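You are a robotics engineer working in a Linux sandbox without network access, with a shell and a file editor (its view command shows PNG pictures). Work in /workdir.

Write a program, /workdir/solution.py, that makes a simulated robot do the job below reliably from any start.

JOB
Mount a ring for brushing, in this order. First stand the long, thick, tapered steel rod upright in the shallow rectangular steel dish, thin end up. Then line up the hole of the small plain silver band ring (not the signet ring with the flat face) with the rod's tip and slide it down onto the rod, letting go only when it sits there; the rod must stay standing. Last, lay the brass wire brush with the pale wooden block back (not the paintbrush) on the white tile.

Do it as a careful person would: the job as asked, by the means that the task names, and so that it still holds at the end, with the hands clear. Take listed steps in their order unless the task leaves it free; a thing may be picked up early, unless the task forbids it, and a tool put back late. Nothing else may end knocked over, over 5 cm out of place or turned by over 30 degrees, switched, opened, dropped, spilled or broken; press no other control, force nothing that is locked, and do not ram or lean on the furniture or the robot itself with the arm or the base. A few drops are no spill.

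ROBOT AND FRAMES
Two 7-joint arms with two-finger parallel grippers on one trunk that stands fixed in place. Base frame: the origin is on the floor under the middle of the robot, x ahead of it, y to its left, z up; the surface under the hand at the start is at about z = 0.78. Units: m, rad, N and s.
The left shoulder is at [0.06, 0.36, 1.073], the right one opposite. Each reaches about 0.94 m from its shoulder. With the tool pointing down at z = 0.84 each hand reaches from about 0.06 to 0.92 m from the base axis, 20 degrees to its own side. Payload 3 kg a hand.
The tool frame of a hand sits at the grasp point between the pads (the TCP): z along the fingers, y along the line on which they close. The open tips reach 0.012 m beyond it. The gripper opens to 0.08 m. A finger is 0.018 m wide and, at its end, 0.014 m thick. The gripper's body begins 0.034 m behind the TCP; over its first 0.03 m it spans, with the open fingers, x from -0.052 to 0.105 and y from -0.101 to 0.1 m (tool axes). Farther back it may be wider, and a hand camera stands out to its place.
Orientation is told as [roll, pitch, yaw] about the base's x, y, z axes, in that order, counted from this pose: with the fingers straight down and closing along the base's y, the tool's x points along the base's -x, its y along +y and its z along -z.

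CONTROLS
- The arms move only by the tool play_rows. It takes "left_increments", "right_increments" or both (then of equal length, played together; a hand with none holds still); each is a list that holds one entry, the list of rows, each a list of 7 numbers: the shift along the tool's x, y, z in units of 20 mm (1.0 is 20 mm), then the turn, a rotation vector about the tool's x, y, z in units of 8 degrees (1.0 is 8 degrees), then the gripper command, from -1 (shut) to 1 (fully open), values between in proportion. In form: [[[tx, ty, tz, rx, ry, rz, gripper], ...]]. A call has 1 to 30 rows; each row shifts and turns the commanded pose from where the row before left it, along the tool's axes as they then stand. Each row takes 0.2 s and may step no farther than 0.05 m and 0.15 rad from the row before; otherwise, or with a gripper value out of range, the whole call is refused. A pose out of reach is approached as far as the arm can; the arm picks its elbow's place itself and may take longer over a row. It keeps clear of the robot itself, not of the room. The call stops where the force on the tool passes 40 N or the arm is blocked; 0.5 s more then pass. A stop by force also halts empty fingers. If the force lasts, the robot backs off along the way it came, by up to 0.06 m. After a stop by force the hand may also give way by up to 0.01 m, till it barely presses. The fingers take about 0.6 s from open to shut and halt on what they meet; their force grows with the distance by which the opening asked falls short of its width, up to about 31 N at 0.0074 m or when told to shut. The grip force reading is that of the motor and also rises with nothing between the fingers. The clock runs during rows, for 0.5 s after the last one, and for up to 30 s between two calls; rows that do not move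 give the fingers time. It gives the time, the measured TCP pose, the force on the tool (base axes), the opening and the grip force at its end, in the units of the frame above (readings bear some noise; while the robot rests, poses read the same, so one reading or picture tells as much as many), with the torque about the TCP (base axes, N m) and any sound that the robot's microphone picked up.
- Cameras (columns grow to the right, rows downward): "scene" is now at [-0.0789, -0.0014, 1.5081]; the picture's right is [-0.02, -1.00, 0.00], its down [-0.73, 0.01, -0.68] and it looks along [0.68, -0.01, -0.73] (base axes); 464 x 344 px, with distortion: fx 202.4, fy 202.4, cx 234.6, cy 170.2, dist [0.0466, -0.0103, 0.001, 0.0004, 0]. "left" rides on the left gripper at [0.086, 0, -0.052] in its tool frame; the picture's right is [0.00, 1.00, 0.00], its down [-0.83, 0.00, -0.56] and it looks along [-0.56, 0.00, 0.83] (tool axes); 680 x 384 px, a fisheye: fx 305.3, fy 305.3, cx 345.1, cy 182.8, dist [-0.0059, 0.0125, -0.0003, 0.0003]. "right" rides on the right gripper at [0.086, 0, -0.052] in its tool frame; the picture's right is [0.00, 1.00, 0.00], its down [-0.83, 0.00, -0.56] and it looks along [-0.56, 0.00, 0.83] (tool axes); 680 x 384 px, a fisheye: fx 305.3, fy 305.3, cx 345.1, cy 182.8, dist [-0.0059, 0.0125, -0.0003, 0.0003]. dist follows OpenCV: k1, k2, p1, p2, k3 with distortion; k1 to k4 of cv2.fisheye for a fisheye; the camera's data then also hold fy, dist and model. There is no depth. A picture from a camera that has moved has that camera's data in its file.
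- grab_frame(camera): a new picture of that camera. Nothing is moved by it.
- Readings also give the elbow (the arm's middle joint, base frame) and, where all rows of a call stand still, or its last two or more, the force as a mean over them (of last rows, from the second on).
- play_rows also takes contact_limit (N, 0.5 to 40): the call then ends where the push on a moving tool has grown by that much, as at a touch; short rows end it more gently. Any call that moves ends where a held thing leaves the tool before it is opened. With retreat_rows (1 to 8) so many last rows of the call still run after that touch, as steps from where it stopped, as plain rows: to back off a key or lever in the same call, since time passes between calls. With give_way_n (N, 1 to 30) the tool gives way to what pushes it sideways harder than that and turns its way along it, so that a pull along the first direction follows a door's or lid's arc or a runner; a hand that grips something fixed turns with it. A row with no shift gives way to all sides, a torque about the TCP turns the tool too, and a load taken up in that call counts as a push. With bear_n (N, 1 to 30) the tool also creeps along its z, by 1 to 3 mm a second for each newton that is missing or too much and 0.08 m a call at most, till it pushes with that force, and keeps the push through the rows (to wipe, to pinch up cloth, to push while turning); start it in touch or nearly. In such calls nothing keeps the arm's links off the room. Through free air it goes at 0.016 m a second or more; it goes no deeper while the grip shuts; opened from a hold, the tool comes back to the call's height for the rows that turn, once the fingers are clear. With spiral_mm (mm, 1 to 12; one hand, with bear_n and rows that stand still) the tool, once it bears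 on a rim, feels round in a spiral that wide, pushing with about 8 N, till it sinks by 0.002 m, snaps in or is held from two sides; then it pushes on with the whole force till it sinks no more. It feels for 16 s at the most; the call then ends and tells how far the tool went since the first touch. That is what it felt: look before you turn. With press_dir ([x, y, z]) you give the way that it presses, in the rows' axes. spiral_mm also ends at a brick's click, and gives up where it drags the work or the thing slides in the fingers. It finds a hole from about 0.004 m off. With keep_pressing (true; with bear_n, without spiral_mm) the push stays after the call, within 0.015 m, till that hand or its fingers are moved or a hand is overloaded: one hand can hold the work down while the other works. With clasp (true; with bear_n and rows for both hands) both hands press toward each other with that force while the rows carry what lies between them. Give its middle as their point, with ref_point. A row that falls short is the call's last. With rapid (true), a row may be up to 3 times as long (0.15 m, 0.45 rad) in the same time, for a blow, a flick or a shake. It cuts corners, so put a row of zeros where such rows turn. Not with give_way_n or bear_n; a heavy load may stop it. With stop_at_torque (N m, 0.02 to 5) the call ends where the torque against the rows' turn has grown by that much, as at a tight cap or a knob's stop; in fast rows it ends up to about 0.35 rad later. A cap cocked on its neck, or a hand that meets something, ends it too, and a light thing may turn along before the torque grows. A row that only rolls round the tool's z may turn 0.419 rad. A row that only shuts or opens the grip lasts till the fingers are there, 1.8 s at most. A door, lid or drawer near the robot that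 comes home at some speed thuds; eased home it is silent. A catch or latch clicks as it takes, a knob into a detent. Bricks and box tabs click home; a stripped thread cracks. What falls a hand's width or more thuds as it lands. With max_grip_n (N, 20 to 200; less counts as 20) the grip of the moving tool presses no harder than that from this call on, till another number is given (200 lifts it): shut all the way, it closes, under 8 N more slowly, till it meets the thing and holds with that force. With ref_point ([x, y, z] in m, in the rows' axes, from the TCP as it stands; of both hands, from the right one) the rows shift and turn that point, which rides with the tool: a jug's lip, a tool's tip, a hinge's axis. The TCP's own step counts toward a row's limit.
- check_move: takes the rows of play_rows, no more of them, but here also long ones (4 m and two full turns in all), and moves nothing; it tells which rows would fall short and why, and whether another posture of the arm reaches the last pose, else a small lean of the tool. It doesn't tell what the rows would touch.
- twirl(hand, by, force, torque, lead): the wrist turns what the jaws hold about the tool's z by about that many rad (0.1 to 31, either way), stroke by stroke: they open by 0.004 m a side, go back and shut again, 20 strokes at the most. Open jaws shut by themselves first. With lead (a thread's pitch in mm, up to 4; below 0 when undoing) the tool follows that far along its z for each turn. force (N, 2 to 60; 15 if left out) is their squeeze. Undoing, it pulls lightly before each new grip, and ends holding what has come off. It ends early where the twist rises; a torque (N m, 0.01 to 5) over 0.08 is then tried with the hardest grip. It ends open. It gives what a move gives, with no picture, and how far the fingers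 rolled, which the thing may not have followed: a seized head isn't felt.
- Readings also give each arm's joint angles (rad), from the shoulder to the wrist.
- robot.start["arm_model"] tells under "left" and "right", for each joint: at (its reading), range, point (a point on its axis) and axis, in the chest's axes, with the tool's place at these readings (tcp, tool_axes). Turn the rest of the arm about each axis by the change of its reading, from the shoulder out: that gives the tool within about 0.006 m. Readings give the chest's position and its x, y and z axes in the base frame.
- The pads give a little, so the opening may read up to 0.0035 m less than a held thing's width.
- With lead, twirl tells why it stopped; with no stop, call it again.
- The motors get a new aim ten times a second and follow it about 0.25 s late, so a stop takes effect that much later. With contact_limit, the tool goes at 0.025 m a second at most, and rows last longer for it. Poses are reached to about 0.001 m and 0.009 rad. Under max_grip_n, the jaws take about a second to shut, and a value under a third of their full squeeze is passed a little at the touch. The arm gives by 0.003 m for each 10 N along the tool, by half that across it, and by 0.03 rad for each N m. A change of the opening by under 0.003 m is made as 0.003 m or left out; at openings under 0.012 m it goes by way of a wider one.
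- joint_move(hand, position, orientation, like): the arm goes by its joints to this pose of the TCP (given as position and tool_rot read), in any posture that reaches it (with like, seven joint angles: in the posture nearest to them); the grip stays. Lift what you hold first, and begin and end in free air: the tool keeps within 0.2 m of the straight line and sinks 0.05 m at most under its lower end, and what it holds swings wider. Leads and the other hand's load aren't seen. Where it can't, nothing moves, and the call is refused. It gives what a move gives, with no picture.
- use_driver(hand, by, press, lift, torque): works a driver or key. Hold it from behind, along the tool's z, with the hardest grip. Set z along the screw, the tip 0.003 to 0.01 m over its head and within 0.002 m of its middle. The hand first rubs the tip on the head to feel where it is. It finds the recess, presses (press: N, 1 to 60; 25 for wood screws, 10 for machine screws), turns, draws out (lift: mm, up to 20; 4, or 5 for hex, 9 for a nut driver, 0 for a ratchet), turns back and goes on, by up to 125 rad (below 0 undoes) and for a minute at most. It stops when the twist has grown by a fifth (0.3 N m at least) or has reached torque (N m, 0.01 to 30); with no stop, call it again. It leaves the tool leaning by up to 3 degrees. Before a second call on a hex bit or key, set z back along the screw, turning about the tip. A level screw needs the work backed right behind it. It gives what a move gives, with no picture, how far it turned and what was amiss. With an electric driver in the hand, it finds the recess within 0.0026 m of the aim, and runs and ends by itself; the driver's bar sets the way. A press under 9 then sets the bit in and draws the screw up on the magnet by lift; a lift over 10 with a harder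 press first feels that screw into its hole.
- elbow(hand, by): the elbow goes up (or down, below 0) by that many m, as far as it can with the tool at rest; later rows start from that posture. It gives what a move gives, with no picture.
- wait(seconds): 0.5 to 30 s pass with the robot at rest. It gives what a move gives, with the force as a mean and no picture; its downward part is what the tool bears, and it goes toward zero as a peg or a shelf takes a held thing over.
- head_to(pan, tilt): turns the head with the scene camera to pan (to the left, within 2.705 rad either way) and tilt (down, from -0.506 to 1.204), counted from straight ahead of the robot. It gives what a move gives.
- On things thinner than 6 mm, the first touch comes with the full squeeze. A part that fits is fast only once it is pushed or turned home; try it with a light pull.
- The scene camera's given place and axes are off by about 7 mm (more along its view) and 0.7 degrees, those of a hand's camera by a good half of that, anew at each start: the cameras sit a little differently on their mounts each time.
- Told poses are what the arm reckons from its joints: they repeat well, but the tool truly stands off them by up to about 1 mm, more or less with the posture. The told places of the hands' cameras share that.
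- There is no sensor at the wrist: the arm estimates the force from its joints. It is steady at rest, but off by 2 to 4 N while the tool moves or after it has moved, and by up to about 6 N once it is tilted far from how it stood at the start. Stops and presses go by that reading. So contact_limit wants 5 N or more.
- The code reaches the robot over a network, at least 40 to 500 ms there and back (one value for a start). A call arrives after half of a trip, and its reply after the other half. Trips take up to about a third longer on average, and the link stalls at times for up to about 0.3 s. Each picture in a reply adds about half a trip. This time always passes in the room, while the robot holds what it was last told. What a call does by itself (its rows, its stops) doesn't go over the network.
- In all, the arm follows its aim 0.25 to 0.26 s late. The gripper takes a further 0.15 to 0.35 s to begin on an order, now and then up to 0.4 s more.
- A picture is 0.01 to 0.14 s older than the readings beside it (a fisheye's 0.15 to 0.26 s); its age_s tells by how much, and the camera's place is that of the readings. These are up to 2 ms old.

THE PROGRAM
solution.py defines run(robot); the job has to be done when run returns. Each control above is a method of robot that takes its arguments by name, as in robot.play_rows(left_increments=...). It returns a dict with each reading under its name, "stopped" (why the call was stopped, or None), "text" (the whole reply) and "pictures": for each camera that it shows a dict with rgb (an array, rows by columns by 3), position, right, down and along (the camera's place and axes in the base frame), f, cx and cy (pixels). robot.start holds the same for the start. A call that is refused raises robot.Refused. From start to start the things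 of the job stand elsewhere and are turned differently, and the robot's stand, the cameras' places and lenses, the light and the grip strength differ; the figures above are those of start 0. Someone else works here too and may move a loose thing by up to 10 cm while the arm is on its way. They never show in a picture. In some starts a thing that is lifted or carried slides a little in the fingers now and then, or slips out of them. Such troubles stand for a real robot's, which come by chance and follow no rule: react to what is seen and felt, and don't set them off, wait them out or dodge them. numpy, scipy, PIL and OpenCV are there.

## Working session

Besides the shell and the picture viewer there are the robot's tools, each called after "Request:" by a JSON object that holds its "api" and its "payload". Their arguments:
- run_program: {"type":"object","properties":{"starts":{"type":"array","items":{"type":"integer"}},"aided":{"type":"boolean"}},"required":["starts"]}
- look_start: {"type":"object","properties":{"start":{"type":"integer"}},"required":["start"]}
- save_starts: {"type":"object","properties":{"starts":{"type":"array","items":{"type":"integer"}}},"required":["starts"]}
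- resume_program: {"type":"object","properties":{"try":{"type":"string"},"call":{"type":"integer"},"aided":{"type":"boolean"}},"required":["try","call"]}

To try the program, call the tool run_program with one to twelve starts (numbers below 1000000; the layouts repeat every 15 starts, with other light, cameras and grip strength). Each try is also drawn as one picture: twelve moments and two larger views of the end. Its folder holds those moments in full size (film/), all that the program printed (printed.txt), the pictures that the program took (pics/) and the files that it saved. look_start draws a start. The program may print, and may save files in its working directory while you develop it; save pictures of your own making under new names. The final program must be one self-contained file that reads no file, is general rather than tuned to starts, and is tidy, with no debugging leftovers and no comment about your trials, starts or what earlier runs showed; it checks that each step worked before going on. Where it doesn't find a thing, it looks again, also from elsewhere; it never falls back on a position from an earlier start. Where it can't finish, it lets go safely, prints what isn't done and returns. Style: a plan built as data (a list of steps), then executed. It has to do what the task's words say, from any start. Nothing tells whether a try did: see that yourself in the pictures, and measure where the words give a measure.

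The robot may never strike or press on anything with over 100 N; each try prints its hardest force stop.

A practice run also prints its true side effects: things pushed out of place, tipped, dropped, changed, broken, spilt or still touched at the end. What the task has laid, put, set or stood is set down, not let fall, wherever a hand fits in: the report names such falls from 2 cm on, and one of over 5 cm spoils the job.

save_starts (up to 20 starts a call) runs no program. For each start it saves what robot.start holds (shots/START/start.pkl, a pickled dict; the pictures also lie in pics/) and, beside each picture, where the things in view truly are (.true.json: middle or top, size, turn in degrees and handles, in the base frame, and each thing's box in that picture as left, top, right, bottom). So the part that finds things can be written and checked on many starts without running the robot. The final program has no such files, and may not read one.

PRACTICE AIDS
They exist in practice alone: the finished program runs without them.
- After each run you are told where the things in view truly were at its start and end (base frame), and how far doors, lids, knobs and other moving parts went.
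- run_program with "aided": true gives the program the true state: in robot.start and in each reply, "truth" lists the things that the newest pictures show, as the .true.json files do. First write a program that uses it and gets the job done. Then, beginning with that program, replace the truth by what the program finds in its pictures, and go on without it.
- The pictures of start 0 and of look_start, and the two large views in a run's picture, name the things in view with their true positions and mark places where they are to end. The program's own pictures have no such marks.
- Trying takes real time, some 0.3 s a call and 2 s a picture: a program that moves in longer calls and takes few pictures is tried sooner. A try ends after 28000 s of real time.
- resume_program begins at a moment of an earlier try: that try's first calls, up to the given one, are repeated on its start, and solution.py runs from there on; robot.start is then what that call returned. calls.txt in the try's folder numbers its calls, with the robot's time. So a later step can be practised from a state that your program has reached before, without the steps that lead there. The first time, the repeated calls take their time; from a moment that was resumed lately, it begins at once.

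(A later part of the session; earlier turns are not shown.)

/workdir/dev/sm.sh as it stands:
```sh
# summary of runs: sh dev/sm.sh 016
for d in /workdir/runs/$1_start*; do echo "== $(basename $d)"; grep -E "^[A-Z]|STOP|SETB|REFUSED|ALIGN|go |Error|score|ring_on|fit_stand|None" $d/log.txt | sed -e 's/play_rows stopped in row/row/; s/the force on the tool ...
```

Request:
{"api": "run_program", "payload": {"starts": [32,33,35,36,38,39,40,41], "aided": true}}

```text
start 32: the program ran to its end; ended at 279 s after 198 calls; force stops 0; side effects: none; picture: runs/016_start32/film.png
truly, at the start (base frame, m): ring mandrel middle [0.613, 0.072, 0.79], turned 4.0 degrees; done dish top [0.604, -0.184, 0.784], turned -122.0 degrees; plain band ring middle [0.472, 0.065, 0.786], turned -5.0 degrees; brass wire brush middle [0.24, -0.211, 0.798], turned 11.0 degrees; white tile top [0.295, 0.143, 0.786], turned -94.0 degrees; polishing mop middle [0.52, 0.283, 0.888], turned to -0.0 degrees (shut 0.0, open 360.0); steel dish middle [0.604, -0.184, 0.789], turned -122.0 degrees; fine emery stick middle [0.454, 0.199, 0.783], turned -89.0 degrees; square needle file middle [0.489, -0.254, 0.783], turned -92.0 degrees; coarse emery stick middle [0.428, 0.199, 0.783], turned -93.0 degrees; round needle file middle [0.467, -0.246, 0.783], turned -89.0 degrees; flat needle file middle [0.445, -0.238, 0.783], turned -86.0 degrees; bench polisher middle [0.52, 0.42, 0.859], turned -90.0 degrees; polisher switch middle [0.456, 0.385, 0.809], turned to 13.0 degrees (shut 13.0, open -13.0); round-nose pliers handle middle [0.464, -0.411, 0.783], turned to 0.0 degrees (shut 0.0, open 28.0); round-nose pliers middle [0.47, -0.423, 0.784], turned 6.0 degrees
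truly, at the end (base frame, m): ring mandrel middle [0.604, -0.183, 0.894], turned 51.0 degrees; done dish top [0.604, -0.184, 0.784], turned -122.0 degrees; brass wire brush middle [0.3, 0.146, 0.805], turned 4.0 degrees; white tile top [0.295, 0.143, 0.786], turned -94.0 degrees; bath lid middle [0.469, -0.79, 0.908], turned to -0.0 degrees (shut 0.0, open 105.0); steel bench block middle [0.365, -0.53, 0.79], turned -82.0 degrees; scale tare button middle [0.439, -0.615, 0.799], slid to -0.0 (shut 0.0, open 0.002); bench polisher middle [0.52, 0.42, 0.859], turned -90.0 degrees; ultrasonic bath middle [0.47, -0.79, 0.842], turned -90.0 degrees; soldering brick middle [0.281, -0.364, 0.798], turned -90.0 degrees; scale middle [0.525, -0.56, 0.789], turned -90.0 degrees; bath switch middle [0.41, -0.84, 0.816], turned to 13.0 degrees (shut 13.0, open -13.0); rouge bar middle [0.37, 0.37, 0.791], turned -75.0 degrees; polisher switch middle [0.456, 0.385, 0.809], turned to 13.0 degrees (shut 13.0, open -13.0); round-nose pliers middle [0.47, -0.423, 0.784], turned 6.0 degrees; round-nose pliers handle middle [0.464, -0.411, 0.783], turned to 0.0 degrees (shut 0.0, open 28.0)
truly, parts that move: polishing mop turns from 0 (shut) to 360 (open) degrees: -0 at the start, -0 to -0 on the way, -0 at the end; polisher switch turns from 13 (shut) to -13 (open) degrees: 13 at the start, 13 to 13 on the way, 13 at the end; round-nose pliers handle turns from 0 (shut) to 28 (open) degrees: 0 at the start, 0 to 0 on the way, 0 at the end; flat-nose pliers handle turns from 0 (shut) to 28 (open) degrees: 0 at the start, 0 to 0 on the way, 0 at the end; tweezers arm turns from 0 (shut) to 4 (open) degrees: 0 at the start, 0 to 0 on the way, 0 at the end; scale tare button slides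 from 0 (shut) to 2 (open) mm: -0 at the start, -0 to -0 on the way, -0 at the end; bath lid turns from 0 (shut) to 105 (open) degrees: -0 at the start, -0 to -0 on the way, -0 at the end; catch drawer slides from 0 (shut) to 270 (open) mm: 0 at the start, 0 to 0 on the way, 0 at the end
END clock 278.8

start 33: the program ran to its end; ended at 689 s after 389 calls; force stops 0; side effects: none; picture: runs/016_start33/film.png
truly, at the start (base frame, m): ring mandrel middle [0.685, 0.071, 0.789], turned -162.0 degrees; done dish top [0.623, -0.273, 0.784], turned 27.0 degrees; plain band ring middle [0.271, 0.25, 0.786], turned 74.0 degrees; brass wire brush middle [0.386, -0.165, 0.798], turned 124.0 degrees; white tile top [0.295, 0.143, 0.786], turned -94.0 degrees; polishing mop middle [0.52, 0.283, 0.888], turned to -0.0 degrees (shut 0.0, open 360.0); bench polisher middle [0.52, 0.42, 0.859], turned -90.0 degrees; fine emery stick middle [0.454, 0.199, 0.783], turned -89.0 degrees; polisher switch middle [0.456, 0.385, 0.809], turned to 13.0 degrees (shut 13.0, open -13.0); coarse emery stick middle [0.428, 0.199, 0.783], turned -93.0 degrees; rouge bar middle [0.37, 0.37, 0.791], turned -75.0 degrees; square needle file middle [0.489, -0.254, 0.783], turned -92.0 degrees; round needle file middle [0.467, -0.246, 0.783], turned -89.0 degrees; flat needle file middle [0.445, -0.238, 0.783], turned -86.0 degrees; white tile offcut middle [0.301, 0.144, 0.783], turned -90.0 degrees; steel dish middle [0.623, -0.273, 0.789], turned 27.0 degrees
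truly, at the end (base frame, m): ring mandrel middle [0.62, -0.272, 0.894], turned 80.0 degrees; done dish top [0.623, -0.273, 0.784], turned 27.0 degrees; plain band ring middle [0.62, -0.272, 0.979], turned -37.0 degrees; brass wire brush middle [0.296, 0.146, 0.805], turned -177.0 degrees; white tile top [0.295, 0.143, 0.786], turned -94.0 degrees; bath lid middle [0.469, -0.79, 0.908], turned to -0.0 degrees (shut 0.0, open 105.0); steel bench block middle [0.365, -0.53, 0.79], turned -82.0 degrees; scale tare button middle [0.439, -0.615, 0.799], slid to -0.0 (shut 0.0, open 0.002); bench polisher middle [0.52, 0.42, 0.859], turned -90.0 degrees; ultrasonic bath middle [0.47, -0.79, 0.842], turned -90.0 degrees; bench polisher plug middle [0.62, 0.637, 0.885], turned 0.0 degrees; soldering brick middle [0.281, -0.364, 0.798], turned -90.0 degrees; bath switch middle [0.41, -0.84, 0.816], turned to 13.0 degrees (shut 13.0, open -13.0); scale middle [0.525, -0.56, 0.789], turned -90.0 degrees; rouge bar middle [0.37, 0.37, 0.791], turned -75.0 degrees; round-nose pliers middle [0.47, -0.423, 0.784], turned 6.0 degrees
truly, parts that move: polishing mop turns from 0 (shut) to 360 (open) degrees: -0 at the start, -0 to -0 on the way, -0 at the end; polisher switch turns from 13 (shut) to -13 (open) degrees: 13 at the start, 13 to 13 on the way, 13 at the end; flat-nose pliers handle turns from 0 (shut) to 28 (open) degrees: 0 at the start, 0 to 0 on the way, 0 at the end; round-nose pliers handle turns from 0 (shut) to 28 (open) degrees: 0 at the start, 0 to 0 on the way, 0 at the end; scale tare button slides from 0 (shut) to 2 (open) mm: -0 at the start, -0 to -0 on the way, -0 at the end; tweezers arm turns from 0 (shut) to 4 (open) degrees: 0 at the start, 0 to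 0 on the way, 0 at the end; bath lid turns from 0 (shut) to 105 (open) degrees: -0 at the start, -0 to -0 on the way, -0 at the end; catch drawer slides from 0 (shut) to 270 (open) mm: 0 at the start, 0 to 0 on the way, 0 at the end
Could not slide the ring onto the rod: the ring is not to be seen
Could not slide the ring onto the rod: it found no way there; nothing moved
END clock 689.0

start 35: the program ran to its end; ended at 689 s after 503 calls; force stops 0; side effects: none; picture: runs/016_start35/film.png
truly, at the start (base frame, m): ring mandrel middle [0.653, 0.073, 0.79], turned -128.0 degrees; done dish top [0.612, -0.316, 0.784], turned -68.0 degrees; plain band ring middle [0.478, 0.174, 0.786], turned -2.0 degrees; brass wire brush middle [0.241, -0.223, 0.798], turned -165.0 degrees; white tile top [0.295, 0.143, 0.786], turned -94.0 degrees; square needle file middle [0.489, -0.254, 0.783], turned -92.0 degrees; polishing mop middle [0.52, 0.283, 0.888], turned to -0.0 degrees (shut 0.0, open 360.0); round needle file middle [0.467, -0.246, 0.783], turned -89.0 degrees; flat needle file middle [0.445, -0.238, 0.783], turned -86.0 degrees; steel dish middle [0.612, -0.316, 0.789], turned -68.0 degrees; flat-nose pliers middle [0.35, -0.228, 0.784], turned 9.0 degrees; flat-nose pliers handle middle [0.35, -0.217, 0.783], turned to 0.0 degrees (shut 0.0, open 28.0); pink plastic bowl middle [0.505, -0.015, 0.8], turned -90.0 degrees; borax cake middle [0.505, -0.015, 0.794], turned -90.0 degrees; round-nose pliers handle middle [0.464, -0.411, 0.783], turned to 0.0 degrees (shut 0.0, open 28.0); red bottle cap middle [0.32, -0.145, 0.786], turned -90.0 degrees
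truly, at the end (base frame, m): ring mandrel middle [0.615, -0.316, 0.894], turned 8.0 degrees; done dish top [0.612, -0.316, 0.784], turned -68.0 degrees; plain band ring middle [0.615, -0.316, 0.979], turned -44.0 degrees; brass wire brush middle [0.3, 0.147, 0.805], turned 4.0 degrees; white tile top [0.295, 0.143, 0.786], turned -94.0 degrees; bath lid middle [0.469, -0.79, 0.908], turned to -0.0 degrees (shut 0.0, open 105.0); steel bench block middle [0.365, -0.53, 0.79], turned -82.0 degrees; scale tare button middle [0.439, -0.615, 0.799], slid to -0.0 (shut 0.0, open 0.002); bench polisher middle [0.52, 0.42, 0.859], turned -90.0 degrees; ultrasonic bath middle [0.47, -0.79, 0.842], turned -90.0 degrees; bench polisher plug middle [0.62, 0.638, 0.885], turned 0.0 degrees; soldering brick middle [0.281, -0.364, 0.798], turned -90.0 degrees; scale middle [0.525, -0.56, 0.789], turned -90.0 degrees; bath switch middle [0.41, -0.84, 0.816], turned to 13.0 degrees (shut 13.0, open -13.0); polisher switch middle [0.455, 0.385, 0.809], turned to 13.0 degrees (shut 13.0, open -13.0); rouge bar middle [0.37, 0.37, 0.791], turned -75.0 degrees
truly, parts that move: polishing mop turns from 0 (shut) to 360 (open) degrees: -0 at the start, -0 to -0 on the way, -0 at the end; flat-nose pliers handle turns from 0 (shut) to 28 (open) degrees: 0 at the start, 0 to 0 on the way, 0 at the end; round-nose pliers handle turns from 0 (shut) to 28 (open) degrees: 0 at the start, 0 to 0 on the way, 0 at the end; polisher switch turns from 13 (shut) to -13 (open) degrees: 13 at the start, 13 to 13 on the way, 13 at the end; scale tare button slides from 0 (shut) to 2 (open) mm: -0 at the start, -0 to -0 on the way, -0 at the end; tweezers arm turns from 0 (shut) to 4 (open) degrees: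 0 at the start, 0 to 0 on the way, 0 at the end; bath lid turns from 0 (shut) to 105 (open) degrees: -0 at the start, -0 to -0 on the way, -0 at the end; catch drawer slides from 0 (shut) to 270 (open) mm: 0 at the start, 0 to 0 on the way, 0 at the end
Could not stand the rod in the dish: the thing slipped out of the fingers
Could not slide the ring onto the rod: the fingers met something on the way down
Could not slide the ring onto the rod: the fingers met something on the way down
END clock 688.8

start 36: the program ran to its end; ended at 459 s after 295 calls; force stops 0; side effects: none; picture: runs/016_start36/film.png
truly, at the start (base frame, m): ring mandrel middle [0.658, -0.149, 0.79], turned 92.0 degrees; done dish top [0.564, -0.315, 0.784], turned -80.0 degrees; plain band ring middle [0.489, 0.103, 0.786], turned 151.0 degrees; brass wire brush middle [0.41, -0.305, 0.798], turned 96.0 degrees; white tile top [0.295, 0.143, 0.786], turned -94.0 degrees; polishing mop middle [0.52, 0.283, 0.888], turned to -0.0 degrees (shut 0.0, open 360.0); steel dish middle [0.564, -0.315, 0.789], turned -80.0 degrees; square needle file middle [0.489, -0.254, 0.783], turned -92.0 degrees; round-nose pliers handle middle [0.464, -0.411, 0.783], turned to 0.0 degrees (shut 0.0, open 28.0); round needle file middle [0.467, -0.246, 0.783], turned -89.0 degrees; round-nose pliers middle [0.47, -0.423, 0.784], turned 6.0 degrees; flat needle file middle [0.445, -0.238, 0.783], turned -86.0 degrees; flat-nose pliers middle [0.35, -0.228, 0.784], turned 9.0 degrees; fine emery stick middle [0.454, 0.199, 0.783], turned -89.0 degrees; flat-nose pliers handle middle [0.35, -0.217, 0.783], turned to 0.0 degrees (shut 0.0, open 28.0); bench polisher middle [0.52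, 0.42, 0.859], turned -90.0 degrees
truly, at the end (base frame, m): ring mandrel middle [0.563, -0.313, 0.894], turned -17.0 degrees; done dish top [0.564, -0.315, 0.784], turned -80.0 degrees; plain band ring middle [0.563, -0.313, 0.979], turned -110.0 degrees; brass wire brush middle [0.297, 0.146, 0.805], turned -176.0 degrees; white tile top [0.295, 0.143, 0.786], turned -94.0 degrees; bath lid middle [0.469, -0.79, 0.908], turned to -0.0 degrees (shut 0.0, open 105.0); steel bench block middle [0.365, -0.53, 0.79], turned -82.0 degrees; scale tare button middle [0.439, -0.615, 0.799], slid to -0.0 (shut 0.0, open 0.002); bench polisher middle [0.52, 0.42, 0.859], turned -90.0 degrees; ultrasonic bath middle [0.47, -0.79, 0.842], turned -90.0 degrees; bench polisher plug middle [0.62, 0.637, 0.885], turned 0.0 degrees; soldering brick middle [0.281, -0.364, 0.798], turned -90.0 degrees; scale middle [0.525, -0.56, 0.789], turned -90.0 degrees; bath switch middle [0.41, -0.84, 0.816], turned to 13.0 degrees (shut 13.0, open -13.0); rouge bar middle [0.37, 0.37, 0.791], turned -75.0 degrees; round-nose pliers middle [0.47, -0.423, 0.784], turned 6.0 degrees
truly, parts that move: polishing mop turns from 0 (shut) to 360 (open) degrees: -0 at the start, -0 to -0 on the way, -0 at the end; round-nose pliers handle turns from 0 (shut) to 28 (open) degrees: 0 at the start, 0 to 0 on the way, 0 at the end; flat-nose pliers handle turns from 0 (shut) to 28 (open) degrees: 0 at the start, 0 to 0 on the way, 0 at the end; polisher switch turns from 13 (shut) to -13 (open) degrees: 13 at the start, 13 to 13 on the way, 13 at the end; tweezers arm turns from 0 (shut) to 4 (open) degrees: 0 at the start, 0 to 0 on the way, 0 at the end; scale tare button slides from 0 (shut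) to 2 (open) mm: -0 at the start, -0 to -0 on the way, -0 at the end; bath lid turns from 0 (shut) to 105 (open) degrees: -0 at the start, -0 to -0 on the way, -0 at the end; catch drawer slides from 0 (shut) to 270 (open) mm: 0 at the start, 0 to 0 on the way, 0 at the end
Could not slide the ring onto the rod: the ring is not to be seen
END clock 459.1

start 38: the program did not end by itself; ended at 102 s after 87 calls; force stops 0; side effects: none; picture: runs/016_start38/film.png
truly, at the start (base frame, m): ring mandrel middle [0.66, -0.092, 0.789], turned 121.0 degrees; done dish top [0.654, -0.308, 0.784], turned -139.0 degrees; plain band ring middle [0.229, 0.219, 0.786], turned 80.0 degrees; brass wire brush middle [0.251, -0.221, 0.798], turned -175.0 degrees; white tile top [0.295, 0.143, 0.786], turned -94.0 degrees; polishing mop middle [0.52, 0.283, 0.888], turned to -0.0 degrees (shut 0.0, open 360.0); square needle file middle [0.489, -0.254, 0.783], turned -92.0 degrees; round needle file middle [0.467, -0.246, 0.783], turned -89.0 degrees; flat needle file middle [0.445, -0.238, 0.783], turned -86.0 degrees; round-nose pliers handle middle [0.464, -0.411, 0.783], turned to 0.0 degrees (shut 0.0, open 28.0); round-nose pliers middle [0.47, -0.423, 0.784], turned 6.0 degrees; flat-nose pliers middle [0.35, -0.228, 0.784], turned 9.0 degrees; flat-nose pliers handle middle [0.35, -0.217, 0.783], turned to 0.0 degrees (shut 0.0, open 28.0); steel dish middle [0.654, -0.308, 0.789], turned -139.0 degrees; tweezers arm middle [0.296, -0.251, 0.784], turned to 0.0 degrees (shut 0.0, open 4.0); steel tweezers middle [0.304, -0.247, 0.784], turned -1.0 degrees
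truly, at the end (base frame, m): ring mandrel middle [0.66, -0.092, 0.789], turned 121.0 degrees; done dish top [0.654, -0.308, 0.784], turned -139.0 degrees; plain band ring middle [0.229, 0.219, 0.786], turned 80.0 degrees; brass wire brush middle [0.251, -0.221, 0.798], turned -175.0 degrees; white tile top [0.295, 0.143, 0.786], turned -94.0 degrees; polishing mop middle [0.52, 0.283, 0.888], turned to -0.0 degrees (shut 0.0, open 360.0); fine emery stick middle [0.454, 0.199, 0.783], turned -89.0 degrees; coarse emery stick middle [0.428, 0.199, 0.783], turned -93.0 degrees; pink plastic bowl middle [0.505, -0.015, 0.8], turned -90.0 degrees; bench polisher middle [0.52, 0.42, 0.859], turned -90.0 degrees; borax cake middle [0.505, -0.015, 0.794], turned -90.0 degrees; bath lid middle [0.469, -0.79, 0.908], turned to -0.0 degrees (shut 0.0, open 105.0); steel bench block middle [0.365, -0.53, 0.79], turned -82.0 degrees; scale tare button middle [0.439, -0.615, 0.799], slid to -0.0 (shut 0.0, open 0.002); rouge bar middle [0.37, 0.37, 0.791], turned -75.0 degrees; white tile offcut middle [0.301, 0.144, 0.783], turned -90.0 degrees
truly, parts that move: polishing mop turns from 0 (shut) to 360 (open) degrees: -0 at the start, -0 to -0 on the way, -0 at the end; round-nose pliers handle turns from 0 (shut) to 28 (open) degrees: 0 at the start, 0 to 0 on the way, 0 at the end; flat-nose pliers handle turns from 0 (shut) to 28 (open) degrees: 0 at the start, 0 to 0 on the way, 0 at the end; tweezers arm turns from 0 (shut) to 4 (open) degrees: 0 at the start, 0 to 0 on the way, 0 at the end; scale tare button slides from 0 (shut) to 2 (open) mm: -0 at the start, -0 to -0 on the way, -0 at the end; bath lid turns from 0 (shut) to 105 (open) degrees: -0 at the start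, -0 to -0 on the way, -0 at the end; polisher switch turns from 13 (shut) to -13 (open) degrees: 13 at the start, 13 to 13 on the way, 13 at the end

start 39: the program ran to its end; ended at 299 s after 202 calls; force stops 0; side effects: none; picture: runs/016_start39/film.png
truly, at the start (base frame, m): ring mandrel middle [0.643, 0.049, 0.79], turned -68.0 degrees; done dish top [0.644, -0.283, 0.784], turned -107.0 degrees; plain band ring middle [0.365, -0.159, 0.786], turned 129.0 degrees; brass wire brush middle [0.241, -0.223, 0.798], turned -165.0 degrees; white tile top [0.295, 0.143, 0.786], turned -94.0 degrees; polishing mop middle [0.52, 0.283, 0.888], turned to -0.0 degrees (shut 0.0, open 360.0); fine emery stick middle [0.454, 0.2, 0.783], turned -89.0 degrees; coarse emery stick middle [0.428, 0.2, 0.783], turned -93.0 degrees; pink plastic bowl middle [0.505, -0.015, 0.8], turned -90.0 degrees; borax cake middle [0.505, -0.015, 0.794], turned -90.0 degrees; round needle file middle [0.467, -0.246, 0.783], turned -89.0 degrees; square needle file middle [0.489, -0.254, 0.783], turned -92.0 degrees; bench polisher middle [0.52, 0.42, 0.859], turned -90.0 degrees; flat needle file middle [0.445, -0.238, 0.783], turned -86.0 degrees; polisher switch middle [0.455, 0.385, 0.809], turned to 13.0 degrees (shut 13.0, open -13.0); flat-nose pliers middle [0.35, -0.228, 0.784], turned 9.0 degrees
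truly, at the end (base frame, m): ring mandrel middle [0.64, -0.283, 0.894], turned 80.0 degrees; done dish top [0.644, -0.283, 0.784], turned -107.0 degrees; plain band ring middle [0.64, -0.283, 0.979], turned -159.0 degrees; brass wire brush middle [0.298, 0.147, 0.805], turned -175.0 degrees; white tile top [0.295, 0.143, 0.786], turned -94.0 degrees; bath lid middle [0.469, -0.79, 0.908], turned to -0.0 degrees (shut 0.0, open 105.0); steel bench block middle [0.365, -0.53, 0.79], turned -82.0 degrees; scale tare button middle [0.439, -0.615, 0.799], slid to -0.0 (shut 0.0, open 0.002); bench polisher middle [0.52, 0.42, 0.859], turned -90.0 degrees; ultrasonic bath middle [0.47, -0.79, 0.842], turned -90.0 degrees; bench polisher plug middle [0.62, 0.638, 0.885], turned 0.0 degrees; soldering brick middle [0.281, -0.364, 0.798], turned -90.0 degrees; scale middle [0.525, -0.56, 0.789], turned -90.0 degrees; bath switch middle [0.41, -0.84, 0.816], turned to 13.0 degrees (shut 13.0, open -13.0); polisher switch middle [0.455, 0.385, 0.809], turned to 13.0 degrees (shut 13.0, open -13.0); rouge bar middle [0.37, 0.37, 0.791], turned -75.0 degrees
truly, parts that move: polishing mop turns from 0 (shut) to 360 (open) degrees: -0 at the start, -0 to -0 on the way, -0 at the end; polisher switch turns from 13 (shut) to -13 (open) degrees: 13 at the start, 13 to 13 on the way, 13 at the end; flat-nose pliers handle turns from 0 (shut) to 28 (open) degrees: 0 at the start, 0 to 0 on the way, 0 at the end; round-nose pliers handle turns from 0 (shut) to 28 (open) degrees: 0 at the start, 0 to 0 on the way, 0 at the end; tweezers arm turns from 0 (shut) to 4 (open) degrees: 0 at the start, 0 to 0 on the way, 0 at the end; scale tare button slides from 0 (shut) to 2 (open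) mm: -0 at the start, -0 to -0 on the way, -0 at the end; bath lid turns from 0 (shut) to 105 (open) degrees: -0 at the start, -0 to -0 on the way, -0 at the end; catch drawer slides from 0 (shut) to 270 (open) mm: 0 at the start, 0 to 0 on the way, 0 at the end
END clock 298.7

start 40: the program ran to its end; ended at 1453 s after 851 calls; force stops 0; side effects: flux cap was pushed out of place; picture: runs/016_start40/film.png
truly, at the start (base frame, m): ring mandrel middle [0.685, 0.092, 0.789], turned 169.0 degrees; done dish top [0.598, -0.236, 0.784], turned 68.0 degrees; plain band ring middle [0.495, 0.088, 0.786], turned 44.0 degrees; brass wire brush middle [0.397, -0.303, 0.798], turned -89.0 degrees; white tile top [0.295, 0.143, 0.786], turned -94.0 degrees; polishing mop middle [0.52, 0.283, 0.888], turned to -0.0 degrees (shut 0.0, open 360.0); bench polisher middle [0.52, 0.42, 0.859], turned -90.0 degrees; square needle file middle [0.489, -0.254, 0.783], turned -92.0 degrees; round needle file middle [0.467, -0.246, 0.783], turned -89.0 degrees; flat needle file middle [0.445, -0.238, 0.783], turned -86.0 degrees; steel dish middle [0.598, -0.236, 0.789], turned 68.0 degrees; fine emery stick middle [0.454, 0.199, 0.783], turned -89.0 degrees; polisher switch middle [0.456, 0.385, 0.809], turned to 13.0 degrees (shut 13.0, open -13.0); flat-nose pliers middle [0.35, -0.228, 0.784], turned 9.0 degrees; flat-nose pliers handle middle [0.35, -0.217, 0.783], turned to 0.0 degrees (shut 0.0, open 28.0); coarse emery stick middle [0.428, 0.199, 0.783], turned -93.0 degrees
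truly, at the end (base frame, m): ring mandrel middle [0.596, -0.235, 0.894], turned 115.0 degrees; done dish top [0.598, -0.236, 0.784], turned 68.0 degrees; plain band ring middle [0.596, -0.236, 0.979], turned 61.0 degrees; brass wire brush middle [0.337, -0.086, 0.797], turned -111.0 degrees; white tile top [0.295, 0.143, 0.786], turned -94.0 degrees; bath lid middle [0.469, -0.79, 0.908], turned to -0.0 degrees (shut 0.0, open 105.0); steel bench block middle [0.365, -0.53, 0.79], turned -82.0 degrees; scale tare button middle [0.439, -0.615, 0.799], slid to -0.0 (shut 0.0, open 0.002); bench polisher middle [0.52, 0.42, 0.859], turned -90.0 degrees; ultrasonic bath middle [0.47, -0.79, 0.842], turned -90.0 degrees; bench polisher plug middle [0.62, 0.637, 0.885], turned 0.0 degrees; soldering brick middle [0.281, -0.364, 0.798], turned -90.0 degrees; scale middle [0.525, -0.56, 0.789], turned -90.0 degrees; bath switch middle [0.41, -0.84, 0.816], turned to 13.0 degrees (shut 13.0, open -13.0); rouge bar middle [0.37, 0.37, 0.791], turned -75.0 degrees; round-nose pliers middle [0.47, -0.423, 0.784], turned 6.0 degrees
truly, parts that move: polishing mop turns from 0 (shut) to 360 (open) degrees: -0 at the start, -0 to -0 on the way, -0 at the end; polisher switch turns from 13 (shut) to -13 (open) degrees: 13 at the start, 13 to 13 on the way, 13 at the end; flat-nose pliers handle turns from 0 (shut) to 28 (open) degrees: 0 at the start, 0 to 0 on the way, 0 at the end; round-nose pliers handle turns from 0 (shut) to 28 (open) degrees: 0 at the start, 0 to 0 on the way, 0 at the end; scale tare button slides from 0 (shut) to 2 (open) mm: -0 at the start, -0 to -0 on the way, -0 at the end; tweezers arm turns from 0 (shut) to 4 (open) degrees: 0 at the start, 0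 to 0 on the way, 0 at the end; bath lid turns from 0 (shut) to 105 (open) degrees: -0 at the start, -0 to -0 on the way, -0 at the end; bath switch turns from 13 (shut) to -13 (open) degrees: 13 at the start, 13 to 13 on the way, 13 at the end
Could not stand the rod in the dish: the place is out of reach or too cramped
Could not stand the rod in the dish: the place is out of reach or too cramped
Could not slide the ring onto the rod: the ring is not to be seen
Could not slide the ring onto the rod: the ring did not slide down to its seat
Could not lay the brush on the tile: the thing slipped out of the fingers
Could not slide the ring onto the rod: the ring is not to be seen
Could not slide the ring onto the rod: the ring is not to be seen
Not done: slide the ring onto the rod; lay the brush on the tile
END clock 1453.0

start 41: the program ran to its end; ended at 1079 s after 699 calls; force stops 0; side effects: none; picture: runs/016_start41/film.png
truly, at the start (base frame, m): ring mandrel middle [0.651, 0.054, 0.789], turned -105.0 degrees; done dish top [0.622, -0.173, 0.784], turned 77.0 degrees; plain band ring middle [0.328, 0.233, 0.786], turned 129.0 degrees; brass wire brush middle [0.389, -0.353, 0.798], turned -48.0 degrees; white tile top [0.295, 0.143, 0.786], turned -94.0 degrees; polishing mop middle [0.52, 0.283, 0.888], turned to -0.0 degrees (shut 0.0, open 360.0); fine emery stick middle [0.454, 0.2, 0.783], turned -89.0 degrees; coarse emery stick middle [0.428, 0.2, 0.783], turned -93.0 degrees; square needle file middle [0.489, -0.254, 0.783], turned -92.0 degrees; round needle file middle [0.467, -0.246, 0.783], turned -89.0 degrees; bench polisher middle [0.52, 0.42, 0.859], turned -90.0 degrees; flat needle file middle [0.445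, -0.238, 0.783], turned -86.0 degrees; steel dish middle [0.622, -0.173, 0.789], turned 77.0 degrees; round-nose pliers handle middle [0.464, -0.411, 0.783], turned to 0.0 degrees (shut 0.0, open 28.0); polisher switch middle [0.455, 0.385, 0.809], turned to 13.0 degrees (shut 13.0, open -13.0); round-nose pliers middle [0.471, -0.423, 0.784], turned 6.0 degrees
truly, at the end (base frame, m): ring mandrel middle [0.651, 0.054, 0.789], turned -105.0 degrees; done dish top [0.622, -0.173, 0.784], turned 77.0 degrees; plain band ring middle [0.328, 0.233, 0.786], turned 129.0 degrees; brass wire brush middle [0.389, -0.353, 0.798], turned -48.0 degrees; white tile top [0.295, 0.143, 0.786], turned -94.0 degrees; bath lid middle [0.469, -0.79, 0.908], turned to -0.0 degrees (shut 0.0, open 105.0); steel bench block middle [0.365, -0.53, 0.79], turned -82.0 degrees; scale tare button middle [0.439, -0.615, 0.799], slid to -0.0 (shut 0.0, open 0.002); bench polisher middle [0.52, 0.42, 0.859], turned -90.0 degrees; ultrasonic bath middle [0.47, -0.79, 0.842], turned -90.0 degrees; bench polisher plug middle [0.62, 0.638, 0.885], turned 0.0 degrees; soldering brick middle [0.281, -0.364, 0.798], turned -90.0 degrees; scale middle [0.525, -0.56, 0.789], turned -90.0 degrees; bath switch middle [0.41, -0.84, 0.816], turned to 13.0 degrees (shut 13.0, open -13.0); rouge bar middle [0.37, 0.37, 0.791], turned -75.0 degrees; round-nose pliers middle [0.471, -0.423, 0.784], turned 6.0 degrees
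truly, parts that move: polishing mop turns from 0 (shut) to 360 (open) degrees: -0 at the start, -0 to -0 on the way, -0 at the end; round-nose pliers handle turns from 0 (shut) to 28 (open) degrees: 0 at the start, 0 to 0 on the way, 0 at the end; polisher switch turns from 13 (shut) to -13 (open) degrees: 13 at the start, 13 to 13 on the way, 13 at the end; flat-nose pliers handle turns from 0 (shut) to 28 (open) degrees: 0 at the start, 0 to 0 on the way, 0 at the end; tweezers arm turns from 0 (shut) to 4 (open) degrees: 0 at the start, 0 to 0 on the way, 0 at the end; scale tare button slides from 0 (shut) to 2 (open) mm: -0 at the start, -0 to -0 on the way, -0 at the end; bath lid turns from 0 (shut) to 105 (open) degrees: -0 at the start, -0 to -0 on the way, -0 at the end; catch drawer slides from 0 (shut) to 270 (open) mm: 0 at the start, 0 to 0 on the way, 0 at the end
Could not stand the rod in the dish: the rod is no longer where it was
Could not stand the rod in the dish: the rod is no longer where it was
Could not stand the rod in the dish: the rod is no longer where it was
Could not stand the rod in the dish: the rod is no longer where it was
Could not stand the rod in the dish: the rod is no longer where it was
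Could not stand the rod in the dish: the rod is no longer where it was
Could not stand the rod in the dish: the rod is no longer where it was
Not done: stand the rod in the dish; slide the ring onto the rod; lay the brush on the tile
END clock 1079.3
```

```bash
cd /workdir; for s in 38 41; do echo == $s; ls runs/016_start$s | tr '\n' ' '; cat runs/016_start$s/printed.txt | tail -3|cut -c1-200; cut -c1-170 runs/016_start$s/log.txt | head -16; done; for s in 33 35 36; do echo == $s;  grep -vE "fit_lying|find_lying|locate (dish|brush|tile)|find_tile|calibrate|fit_held" runs/016_start$s/log.txt | sed -e 's/play_rows stopped in row/row/; s/the force on the tool changed by as much as was asked; the[a-z ]*/touch /' | grep -vE "look.*(stand_rod|line_up|mount_ring|brush)" | cut -c1-170; done
```

```text
== 38
calls.txt film film.png log.txt pics printed.txt solution.py    calibrate  -> True 65.7s
== 41
calls.txt film film.png log.pkl log.txt pics printed.txt solution.py Not done: stand the rod in the dish; slide the ring onto the rod; lay the brush on the tile
END clock 1079.3

   calibrate  -> True 31.2s
   locate dish -> Found([ 0.6228 -0.1734  0.798 ] yaw76.5 s1.10) 13.2s
   fit_lying_rod  -> Found([0.6507 0.0493 0.7898] yaw75.1 s0.49) 5.1s
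   fit_lying_rod  -> Found([ 0.5003 -0.4703  0.7898] yaw356.9 s0.39) 4.5s
   find_lying_rod  -> Found([0.6507 0.0493 0.7898] yaw75.1 s0.49) 29.3s
   locate ring -> Found([0.3293 0.2327 0.792 ] yaw-47.5 s1.23) 4.3s
   find_tile  -> (Found([0.2995 0.1469 0.786 ] yaw3.4 s1.00), tile) 1.3s
   locate brush -> None 0.3s
   locate brush -> Found([ 0.3904 -0.3522  0.816 ] yaw132.5 s0.97) 5.4s
   go Route(left m0.59 d0.2 az-105 q[ 0.3   0.52  0.17  1.77  0.16  0.82 -1.5 ]) clock 106.6
  look 18 call 90 take_rod [0.6504 0.0501 0.9148] w 0.0801 {'rod': ([0.651, 0.054, 0.789], 9, -105.0)}
  look 19 call 94 take_rod [0.6505 0.0504 0.83  ] w 0.05 {'rod': ([0.651, 0.054, 0.789], 9, -105.0)}
   fit_lying_rod  -> Found([0.6508 0.0493 0.7898] yaw75.0 s0.32) 0.5s
Could not stand the rod in the dish: the rod is no longer where it was
   locate dish -> Found([ 0.6226 -0.1734  0.798 ] yaw76.6 s1.08) 2.7s
   fit_lying_rod  -> Found([0.6496 0.0498 0.7898] yaw74.0 s0.46) 2.7s
== 33
   locate ring -> Found([0.2719 0.2497 0.792 ] yaw18.5 s1.05) 4.1s
   go Route(left m0.49 d0.2 az-161 q[ 0.23  0.68  0.23  1.48 -0.01  1.15 -2.4 ]) clock 118.7
  look 18 call 92 take_rod [0.6799 0.0706 0.9142] w 0.0801 {'rod': ([0.685, 0.071, 0.789], 9, -162.0)}
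  look 19 call 96 take_rod [0.6805 0.0704 0.8296] w 0.05 {'rod': ([0.685, 0.071, 0.789], 9, -162.0)}
   go Route(left m-0.50 d6.11 az-10 q[ 0.57  0.48  0.28  1.83 -1.39  0.55 -1.4 ]) clock 173.8
     score 0.76 [ 0.0048 -0.0001 -0.0057 -0.0005]
  STOP call 111 row 25 (left hand): touch [([0.6136, -0.2705, 0.8919], [0.5, -0.2, 0.7], 0.0196)]
     score 0.77 [ 0.0041  0.0001 -0.0081  0.0014]
   fit_standing_rod  -> ([ 0.6235 -0.2721  1.0026], 0.830) 0.4s
   go Route(right m0.60 d0.78 az130 q[ 1.25  0.52 -0.14  1.96  1.31  0.79  0.97]) clock 206.9
  look 25 call 133 take_ring [0.272  0.2501 0.8462] w 0.0296 {'ring': ([0.341, 0.304, 0.786], 0, 83.0)}
   locate ring -> None 0.0s
Could not slide the ring onto the rod: the ring is not to be seen
   fit_standing_rod  -> ([ 0.6201 -0.2715  1.004 ], 0.714) 3.4s
   find_standing_rod  -> [ 0.6201 -0.2715  1.004 ] 3.9s
   ring_on_rod  -> 0.013 0.0s
   locate ring -> Found([0.3419 0.3037 0.792 ] yaw33.0 s1.19) 2.0s
   go Route(right m-0.22 d0.78 az20 q[ 1.41  0.67 -0.22  1.75 -1.16  0.5  -1.23]) clock 363.9
  REFUSED 226 joint_move it found no way there; nothing moved
Could not slide the ring onto the rod: it found no way there; nothing moved
  SETBACK call 226 right the hand fell short of its aim aim [0.3419 0.3037 0.969 ] pose [ 0.3319 -0.0148  1.0585] [ 1.107 -0.262  0.021  2.438 -0.686  1.154 -0.906] w 0.0
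   fit_standing_rod  -> ([ 0.6202 -0.272   1.0041], 0.734) 3.4s
   find_standing_rod  -> [ 0.6202 -0.272   1.0041] 4.0s
   ring_on_rod  -> 0.016 0.0s
   locate ring -> Found([0.3418 0.3035 0.792 ] yaw12.3 s1.10) 2.2s
   go Route(left m0.55 d0.78 az100 q[-0.56 -0.12  1.09  2.77 -0.56  1.04 -0.46]) clock 527.8
  look 62 call 319 take_ring [0.3423 0.3035 0.8462] w 0.0299 {'ring': ([0.341, 0.304, 0.786], 0, 83.0)}
   locate ring -> Found([0.3421 0.3044 0.792 ] yaw-71.0 s1.38) 0.0s
  look 63 call 322 take_ring [0.3424 0.3039 0.8164] w 0.0299 {'ring': ([0.341, 0.304, 0.786], 0, 83.0)}
   locate ring -> Found([0.3416 0.3045 0.792 ] yaw10.5 s1.33) 0.0s
   go Route(left m-0.37 d5.93 az-20 q[ 0.63  0.56  0.23  1.56 -1.01  0.5  -1.92]) clock 580.4
   fit_standing_rod  -> ([ 0.6208 -0.2719  1.0038], 0.667) 0.6s
  ALIGN [0. 0.] tilt 0 resid [-0.1148  0.3544  0.0175]
  STOP call 350 row 30 (left hand): touch [([0.6204, -0.2715, 0.9892], [0.0, 0.5, 2.6], 0.0155)]
   fit_standing_rod  -> ([ 0.62   -0.2717  1.0053], 0.613) 0.5s
   ring_on_rod  -> 0.867 0.0s
   go Route(right m-0.30 d[0.  0.5] az124 q[-0.51 -0.1   0.91  2.68  0.82  0.82  0.71]) clock 628.6
   go Route(right m-0.18 dNone az-176 q[0.77 0.44 0.27 1.95 0.33 1.09 0.77]) clock 660.2
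  STOP call 381 row 24 (right hand): touch [([0.2981, 0.1462, 0.8151], [0.7, -0.8, 2.2], 0.0223)]
END clock 689.0
== 35
   locate ring -> Found([0.478  0.1741 0.792 ] yaw36.7 s1.18) 6.3s
   go Route(left m0.58 d0.2 az-128 q[ 0.41  0.53  0.01  1.73  0.24  0.95 -1.97]) clock 90.0
  look 18 call 92 take_rod [0.6507 0.0707 0.9141] w 0.0801 {'rod': ([0.653, 0.073, 0.79], 2, -128.0)}
  look 19 call 96 take_rod [0.6502 0.0701 0.8295] w 0.0499 {'rod': ([0.653, 0.073, 0.79], 2, -128.0)}
  STOP call 100 row 5 (left hand): the held thing left the tool; the commanded pose is now the  [([0.6513, 0.0701, 0.8144], [-1.3, -0.7, 2.4], 0.0)]
  SETBACK call 100 left the thing slipped out of the fingers aim [0.6507 0.0702 0.8145] pose [0.6513 0.0701 0.8144] [ 0.38   0.705  0.045  1.723  0.236  0.78  -1.988] w 0
Could not stand the rod in the dish: the thing slipped out of the fingers
   locate ring -> Found([0.4779 0.1742 0.792 ] yaw-112.8 s1.19) 1.8s
   go Route(left m0.55 d0.2 az-129 q[ 0.04  0.55  0.42  1.76 -0.03  0.92 -1.83]) clock 233.9
  look 38 call 197 take_rod [0.6448 0.0752 0.9146] w 0.0798 {'rod': ([0.648, 0.077, 0.79], 26, -129.0)}
  look 39 call 201 take_rod [0.645  0.0749 0.8298] w 0.0499 {'rod': ([0.648, 0.077, 0.79], 26, -129.0)}
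   go Route(left m-0.42 d5.93 az-20 q[ 0.55  0.57  0.29  1.72 -1.39  0.44 -1.56]) clock 280.4
     score 0.76 [ 0.0003 -0.0002 -0.0281 -0.0005]
  STOP call 216 row 25 (left hand): touch [([0.6079, -0.3135, 0.8925], [-1.9, 0.7, -1.3], 0.0195)]
     score 0.75 [ 0.0018  0.0002 -0.0125  0.0004]
   fit_standing_rod  -> ([ 0.6163 -0.3165  1.0036], 0.811) 0.4s
   go Route(left m-1.51 d0.78 az50 q[ 0.63  0.16 -0.01  2.49 -1.18  0.86 -0.67]) clock 307.0
  look 45 call 233 take_ring [0.4778 0.1741 0.8464] w 0.0296 {'ring': ([0.478, 0.174, 0.786], 0, -2.0)}
   locate ring -> Found([0.4789 0.1749 0.792 ] yaw25.9 s1.39) 0.0s
  look 46 call 236 take_ring [0.4784 0.1751 0.8169] w 0.0296 {'ring': ([0.478, 0.174, 0.786], 0, -2.0)}
   locate ring -> Found([0.4791 0.1746 0.792 ] yaw-0.3 s1.29) 0.0s
  STOP call 238 row 11 (left hand): touch [([0.4791, 0.1749, 0.8019], [-2.8, 0.3, 3.8], 0.0296)]
Could not slide the ring onto the rod: the fingers met something on the way down
   fit_standing_rod  -> ([ 0.6157 -0.3151  1.0036], 0.714) 6.1s
   find_standing_rod  -> [ 0.6157 -0.3151  1.0036] 7.1s
   ring_on_rod  -> 0.014 0.0s
   locate ring -> Found([0.4781 0.1741 0.792 ] yaw-3.4 s1.17) 2.9s
   go Route(left m-2.68 d0.78 az70 q[ 0.78  0.24 -0.13  2.36 -0.86  1.03 -0.63]) clock 425.9
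  look 65 call 335 take_ring [0.4777 0.1744 0.8466] w 0.0299 {'ring': ([0.478, 0.174, 0.786], 0, -2.0)}
   locate ring -> Found([0.4785 0.1753 0.792 ] yaw-0.8 s1.39) 0.0s
  look 66 call 338 take_ring [0.4785 0.1756 0.8167] w 0.0299 {'ring': ([0.478, 0.174, 0.786], 0, -2.0)}
   locate ring -> Found([0.4788 0.1755 0.792 ] yaw16.2 s1.24) 0.0s
  STOP call 340 row 11 (left hand): touch [([0.4794, 0.1753, 0.8019], [-1.6, -1.4, 2.9], 0.0296)]
Could not slide the ring onto the rod: the fingers met something on the way down
   fit_standing_rod  -> ([ 0.6159 -0.3153  1.0038], 0.725) 3.4s
   find_standing_rod  -> [ 0.6159 -0.3153  1.0038] 4.0s
   ring_on_rod  -> 0.008 0.0s
   locate ring -> Found([0.478  0.1741 0.792 ] yaw48.5 s1.18) 2.0s
   go Route(left m-1.29 d0.78 az10 q[-0.21  0.09  0.66  2.61 -2.01  0.52 -0.64]) clock 570.1
  look 85 call 437 take_ring [0.4785 0.1745 0.8464] w 0.0302 {'ring': ([0.478, 0.174, 0.786], 0, -2.0)}
   locate ring -> Found([0.4789 0.174  0.792 ] yaw16.0 s1.34) 0.0s
  look 86 call 440 take_ring [0.479  0.1736 0.8163] w 0.0302 {'ring': ([0.478, 0.174, 0.786], 0, -2.0)}
   locate ring -> Found([0.4791 0.1737 0.792 ] yaw49.2 s1.30) 0.0s
   go Route(left m-0.42 d5.76 az-30 q[ 0.52  0.7   0.43  1.4  -1.03  0.5  -2.13]) clock 612.4
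   fit_standing_rod  -> ([ 0.615  -0.316   1.0036], 0.568) 0.6s
  ALIGN [-1.  0.] tilt 0 resid [ 0.3855 -0.0384  0.2496]
  STOP call 468 row 30 (left hand): touch [([0.6152, -0.3165, 0.9901], [-1.1, -1.2, 2.5], 0.0156)]
   fit_standing_rod  -> ([ 0.6142 -0.3154  1.0049], 0.611) 0.5s
   ring_on_rod  -> 0.763 0.0s
   go Route(left m-0.29 d[0. 0.] az15 q[ 0.96  0.45  0.32  1.98 -0.2   0.74 -1.47]) clock 648.7
   go Route(left m-0.92 dNone az175 q[-0.23 -0.66  1.18  2.9   0.94  0.78  0.15]) clock 665.5
  STOP call 496 row 23 (left hand): touch [([0.2978, 0.1472, 0.8159], [-2.8, 0.1, 2.6], 0.0221)]
END clock 688.8
== 36
   locate ring -> Found([0.4885 0.1022 0.792 ] yaw-44.1 s1.20) 4.2s
   go Route(right m0.54 d0.2 az92 q[ 0.17  0.43  0.15  1.93  0.19  0.75 -1.44]) clock 106.6
  look 18 call 96 take_rod [ 0.6567 -0.1442  0.9148] w 0.08 {'rod': ([0.658, -0.149, 0.79], 2, 92.0)}
  look 19 call 100 take_rod [ 0.6573 -0.1441  0.8294] w 0.0499 {'rod': ([0.658, -0.149, 0.79], 2, 92.0)}
   go Route(right m-0.09 d5.41 az-50 q[ 0.32  0.18  0.17  2.21 -1.11  0.94 -1.  ]) clock 165.1
     score 0.69 [0.0021 0.0012 0.0012 0.0087]
  STOP call 115 row 25 (right hand): touch [([0.5585, -0.308, 0.8923], [-0.3, -0.4, -2.7], 0.0194)]
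     score 0.69 [ 0.0013  0.0015 -0.0125  0.006 ]
   fit_standing_rod  -> ([ 0.5619 -0.3137  1.0025], 0.838) 0.4s
   go Route(right m0.84 d0.6 az-20 q[ 0.62  0.51  0.33  1.96 -1.1   0.83 -1.06]) clock 194.4
  look 25 call 131 take_ring [0.4886 0.1022 0.8469] w 0.0302 {'ring': ([0.567, 0.046, 0.786], 0, 150.0)}
   locate ring -> None 0.0s
Could not slide the ring onto the rod: the ring is not to be seen
   fit_standing_rod  -> ([ 0.5623 -0.3131  1.0046], 0.782) 3.4s
   find_standing_rod  -> [ 0.5623 -0.3131  1.0046] 4.1s
   ring_on_rod  -> 0.017 0.0s
   locate ring -> Found([0.5658 0.0461 0.792 ] yaw34.2 s1.22) 2.3s
   go Route(left m1.07 d0.78 az-120 q[ 0.45  0.52 -0.09  1.92  0.95  1.1   0.79]) clock 319.0
  look 44 call 227 take_ring [0.5653 0.0463 0.8466] w 0.0304 {'ring': ([0.567, 0.046, 0.786], 0, 150.0)}
   locate ring -> Found([0.5663 0.046  0.792 ] yaw-36.8 s1.29) 0.0s
  look 45 call 230 take_ring [0.5663 0.046  0.8163] w 0.0304 {'ring': ([0.567, 0.046, 0.786], 0, 150.0)}
   locate ring -> Found([0.5667 0.0459 0.792 ] yaw53.8 s1.09) 0.0s
   go Route(left m-0.35 d5.93 az-20 q[ 0.96  0.53 -0.04  1.58 -0.87  0.5  -1.9 ]) clock 364.3
   fit_standing_rod  -> ([ 0.5625 -0.3143  1.0041], 0.694) 0.6s
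  ALIGN [ 0. -1.] tilt 1 resid [0.2133 0.1668 0.6925]
  STOP call 256 row 30 (left hand): touch [([0.5642, -0.3142, 0.9891], [-0.5, -0.6, 0.2], 0.0154)]
   fit_standing_rod  -> ([ 0.5617 -0.3141  1.0055], 0.652) 0.9s
   ring_on_rod  -> 0.747 0.0s
   go Route(right m-0.47 d[3.14 0.5 ] az-84 q[ 1.18 -0.2  -0.89  2.75 -0.9   0.87 -0.65]) clock 403.7
   go Route(right m-0.09 dNone az4 q[ 0.95  0.27  0.24  2.26 -0.99  0.62 -1.21]) clock 433.6
  STOP call 288 row 24 (right hand): touch [([0.2961, 0.1459, 0.8153], [1.5, -0.9, 2.1], 0.022)]
END clock 459.1
```

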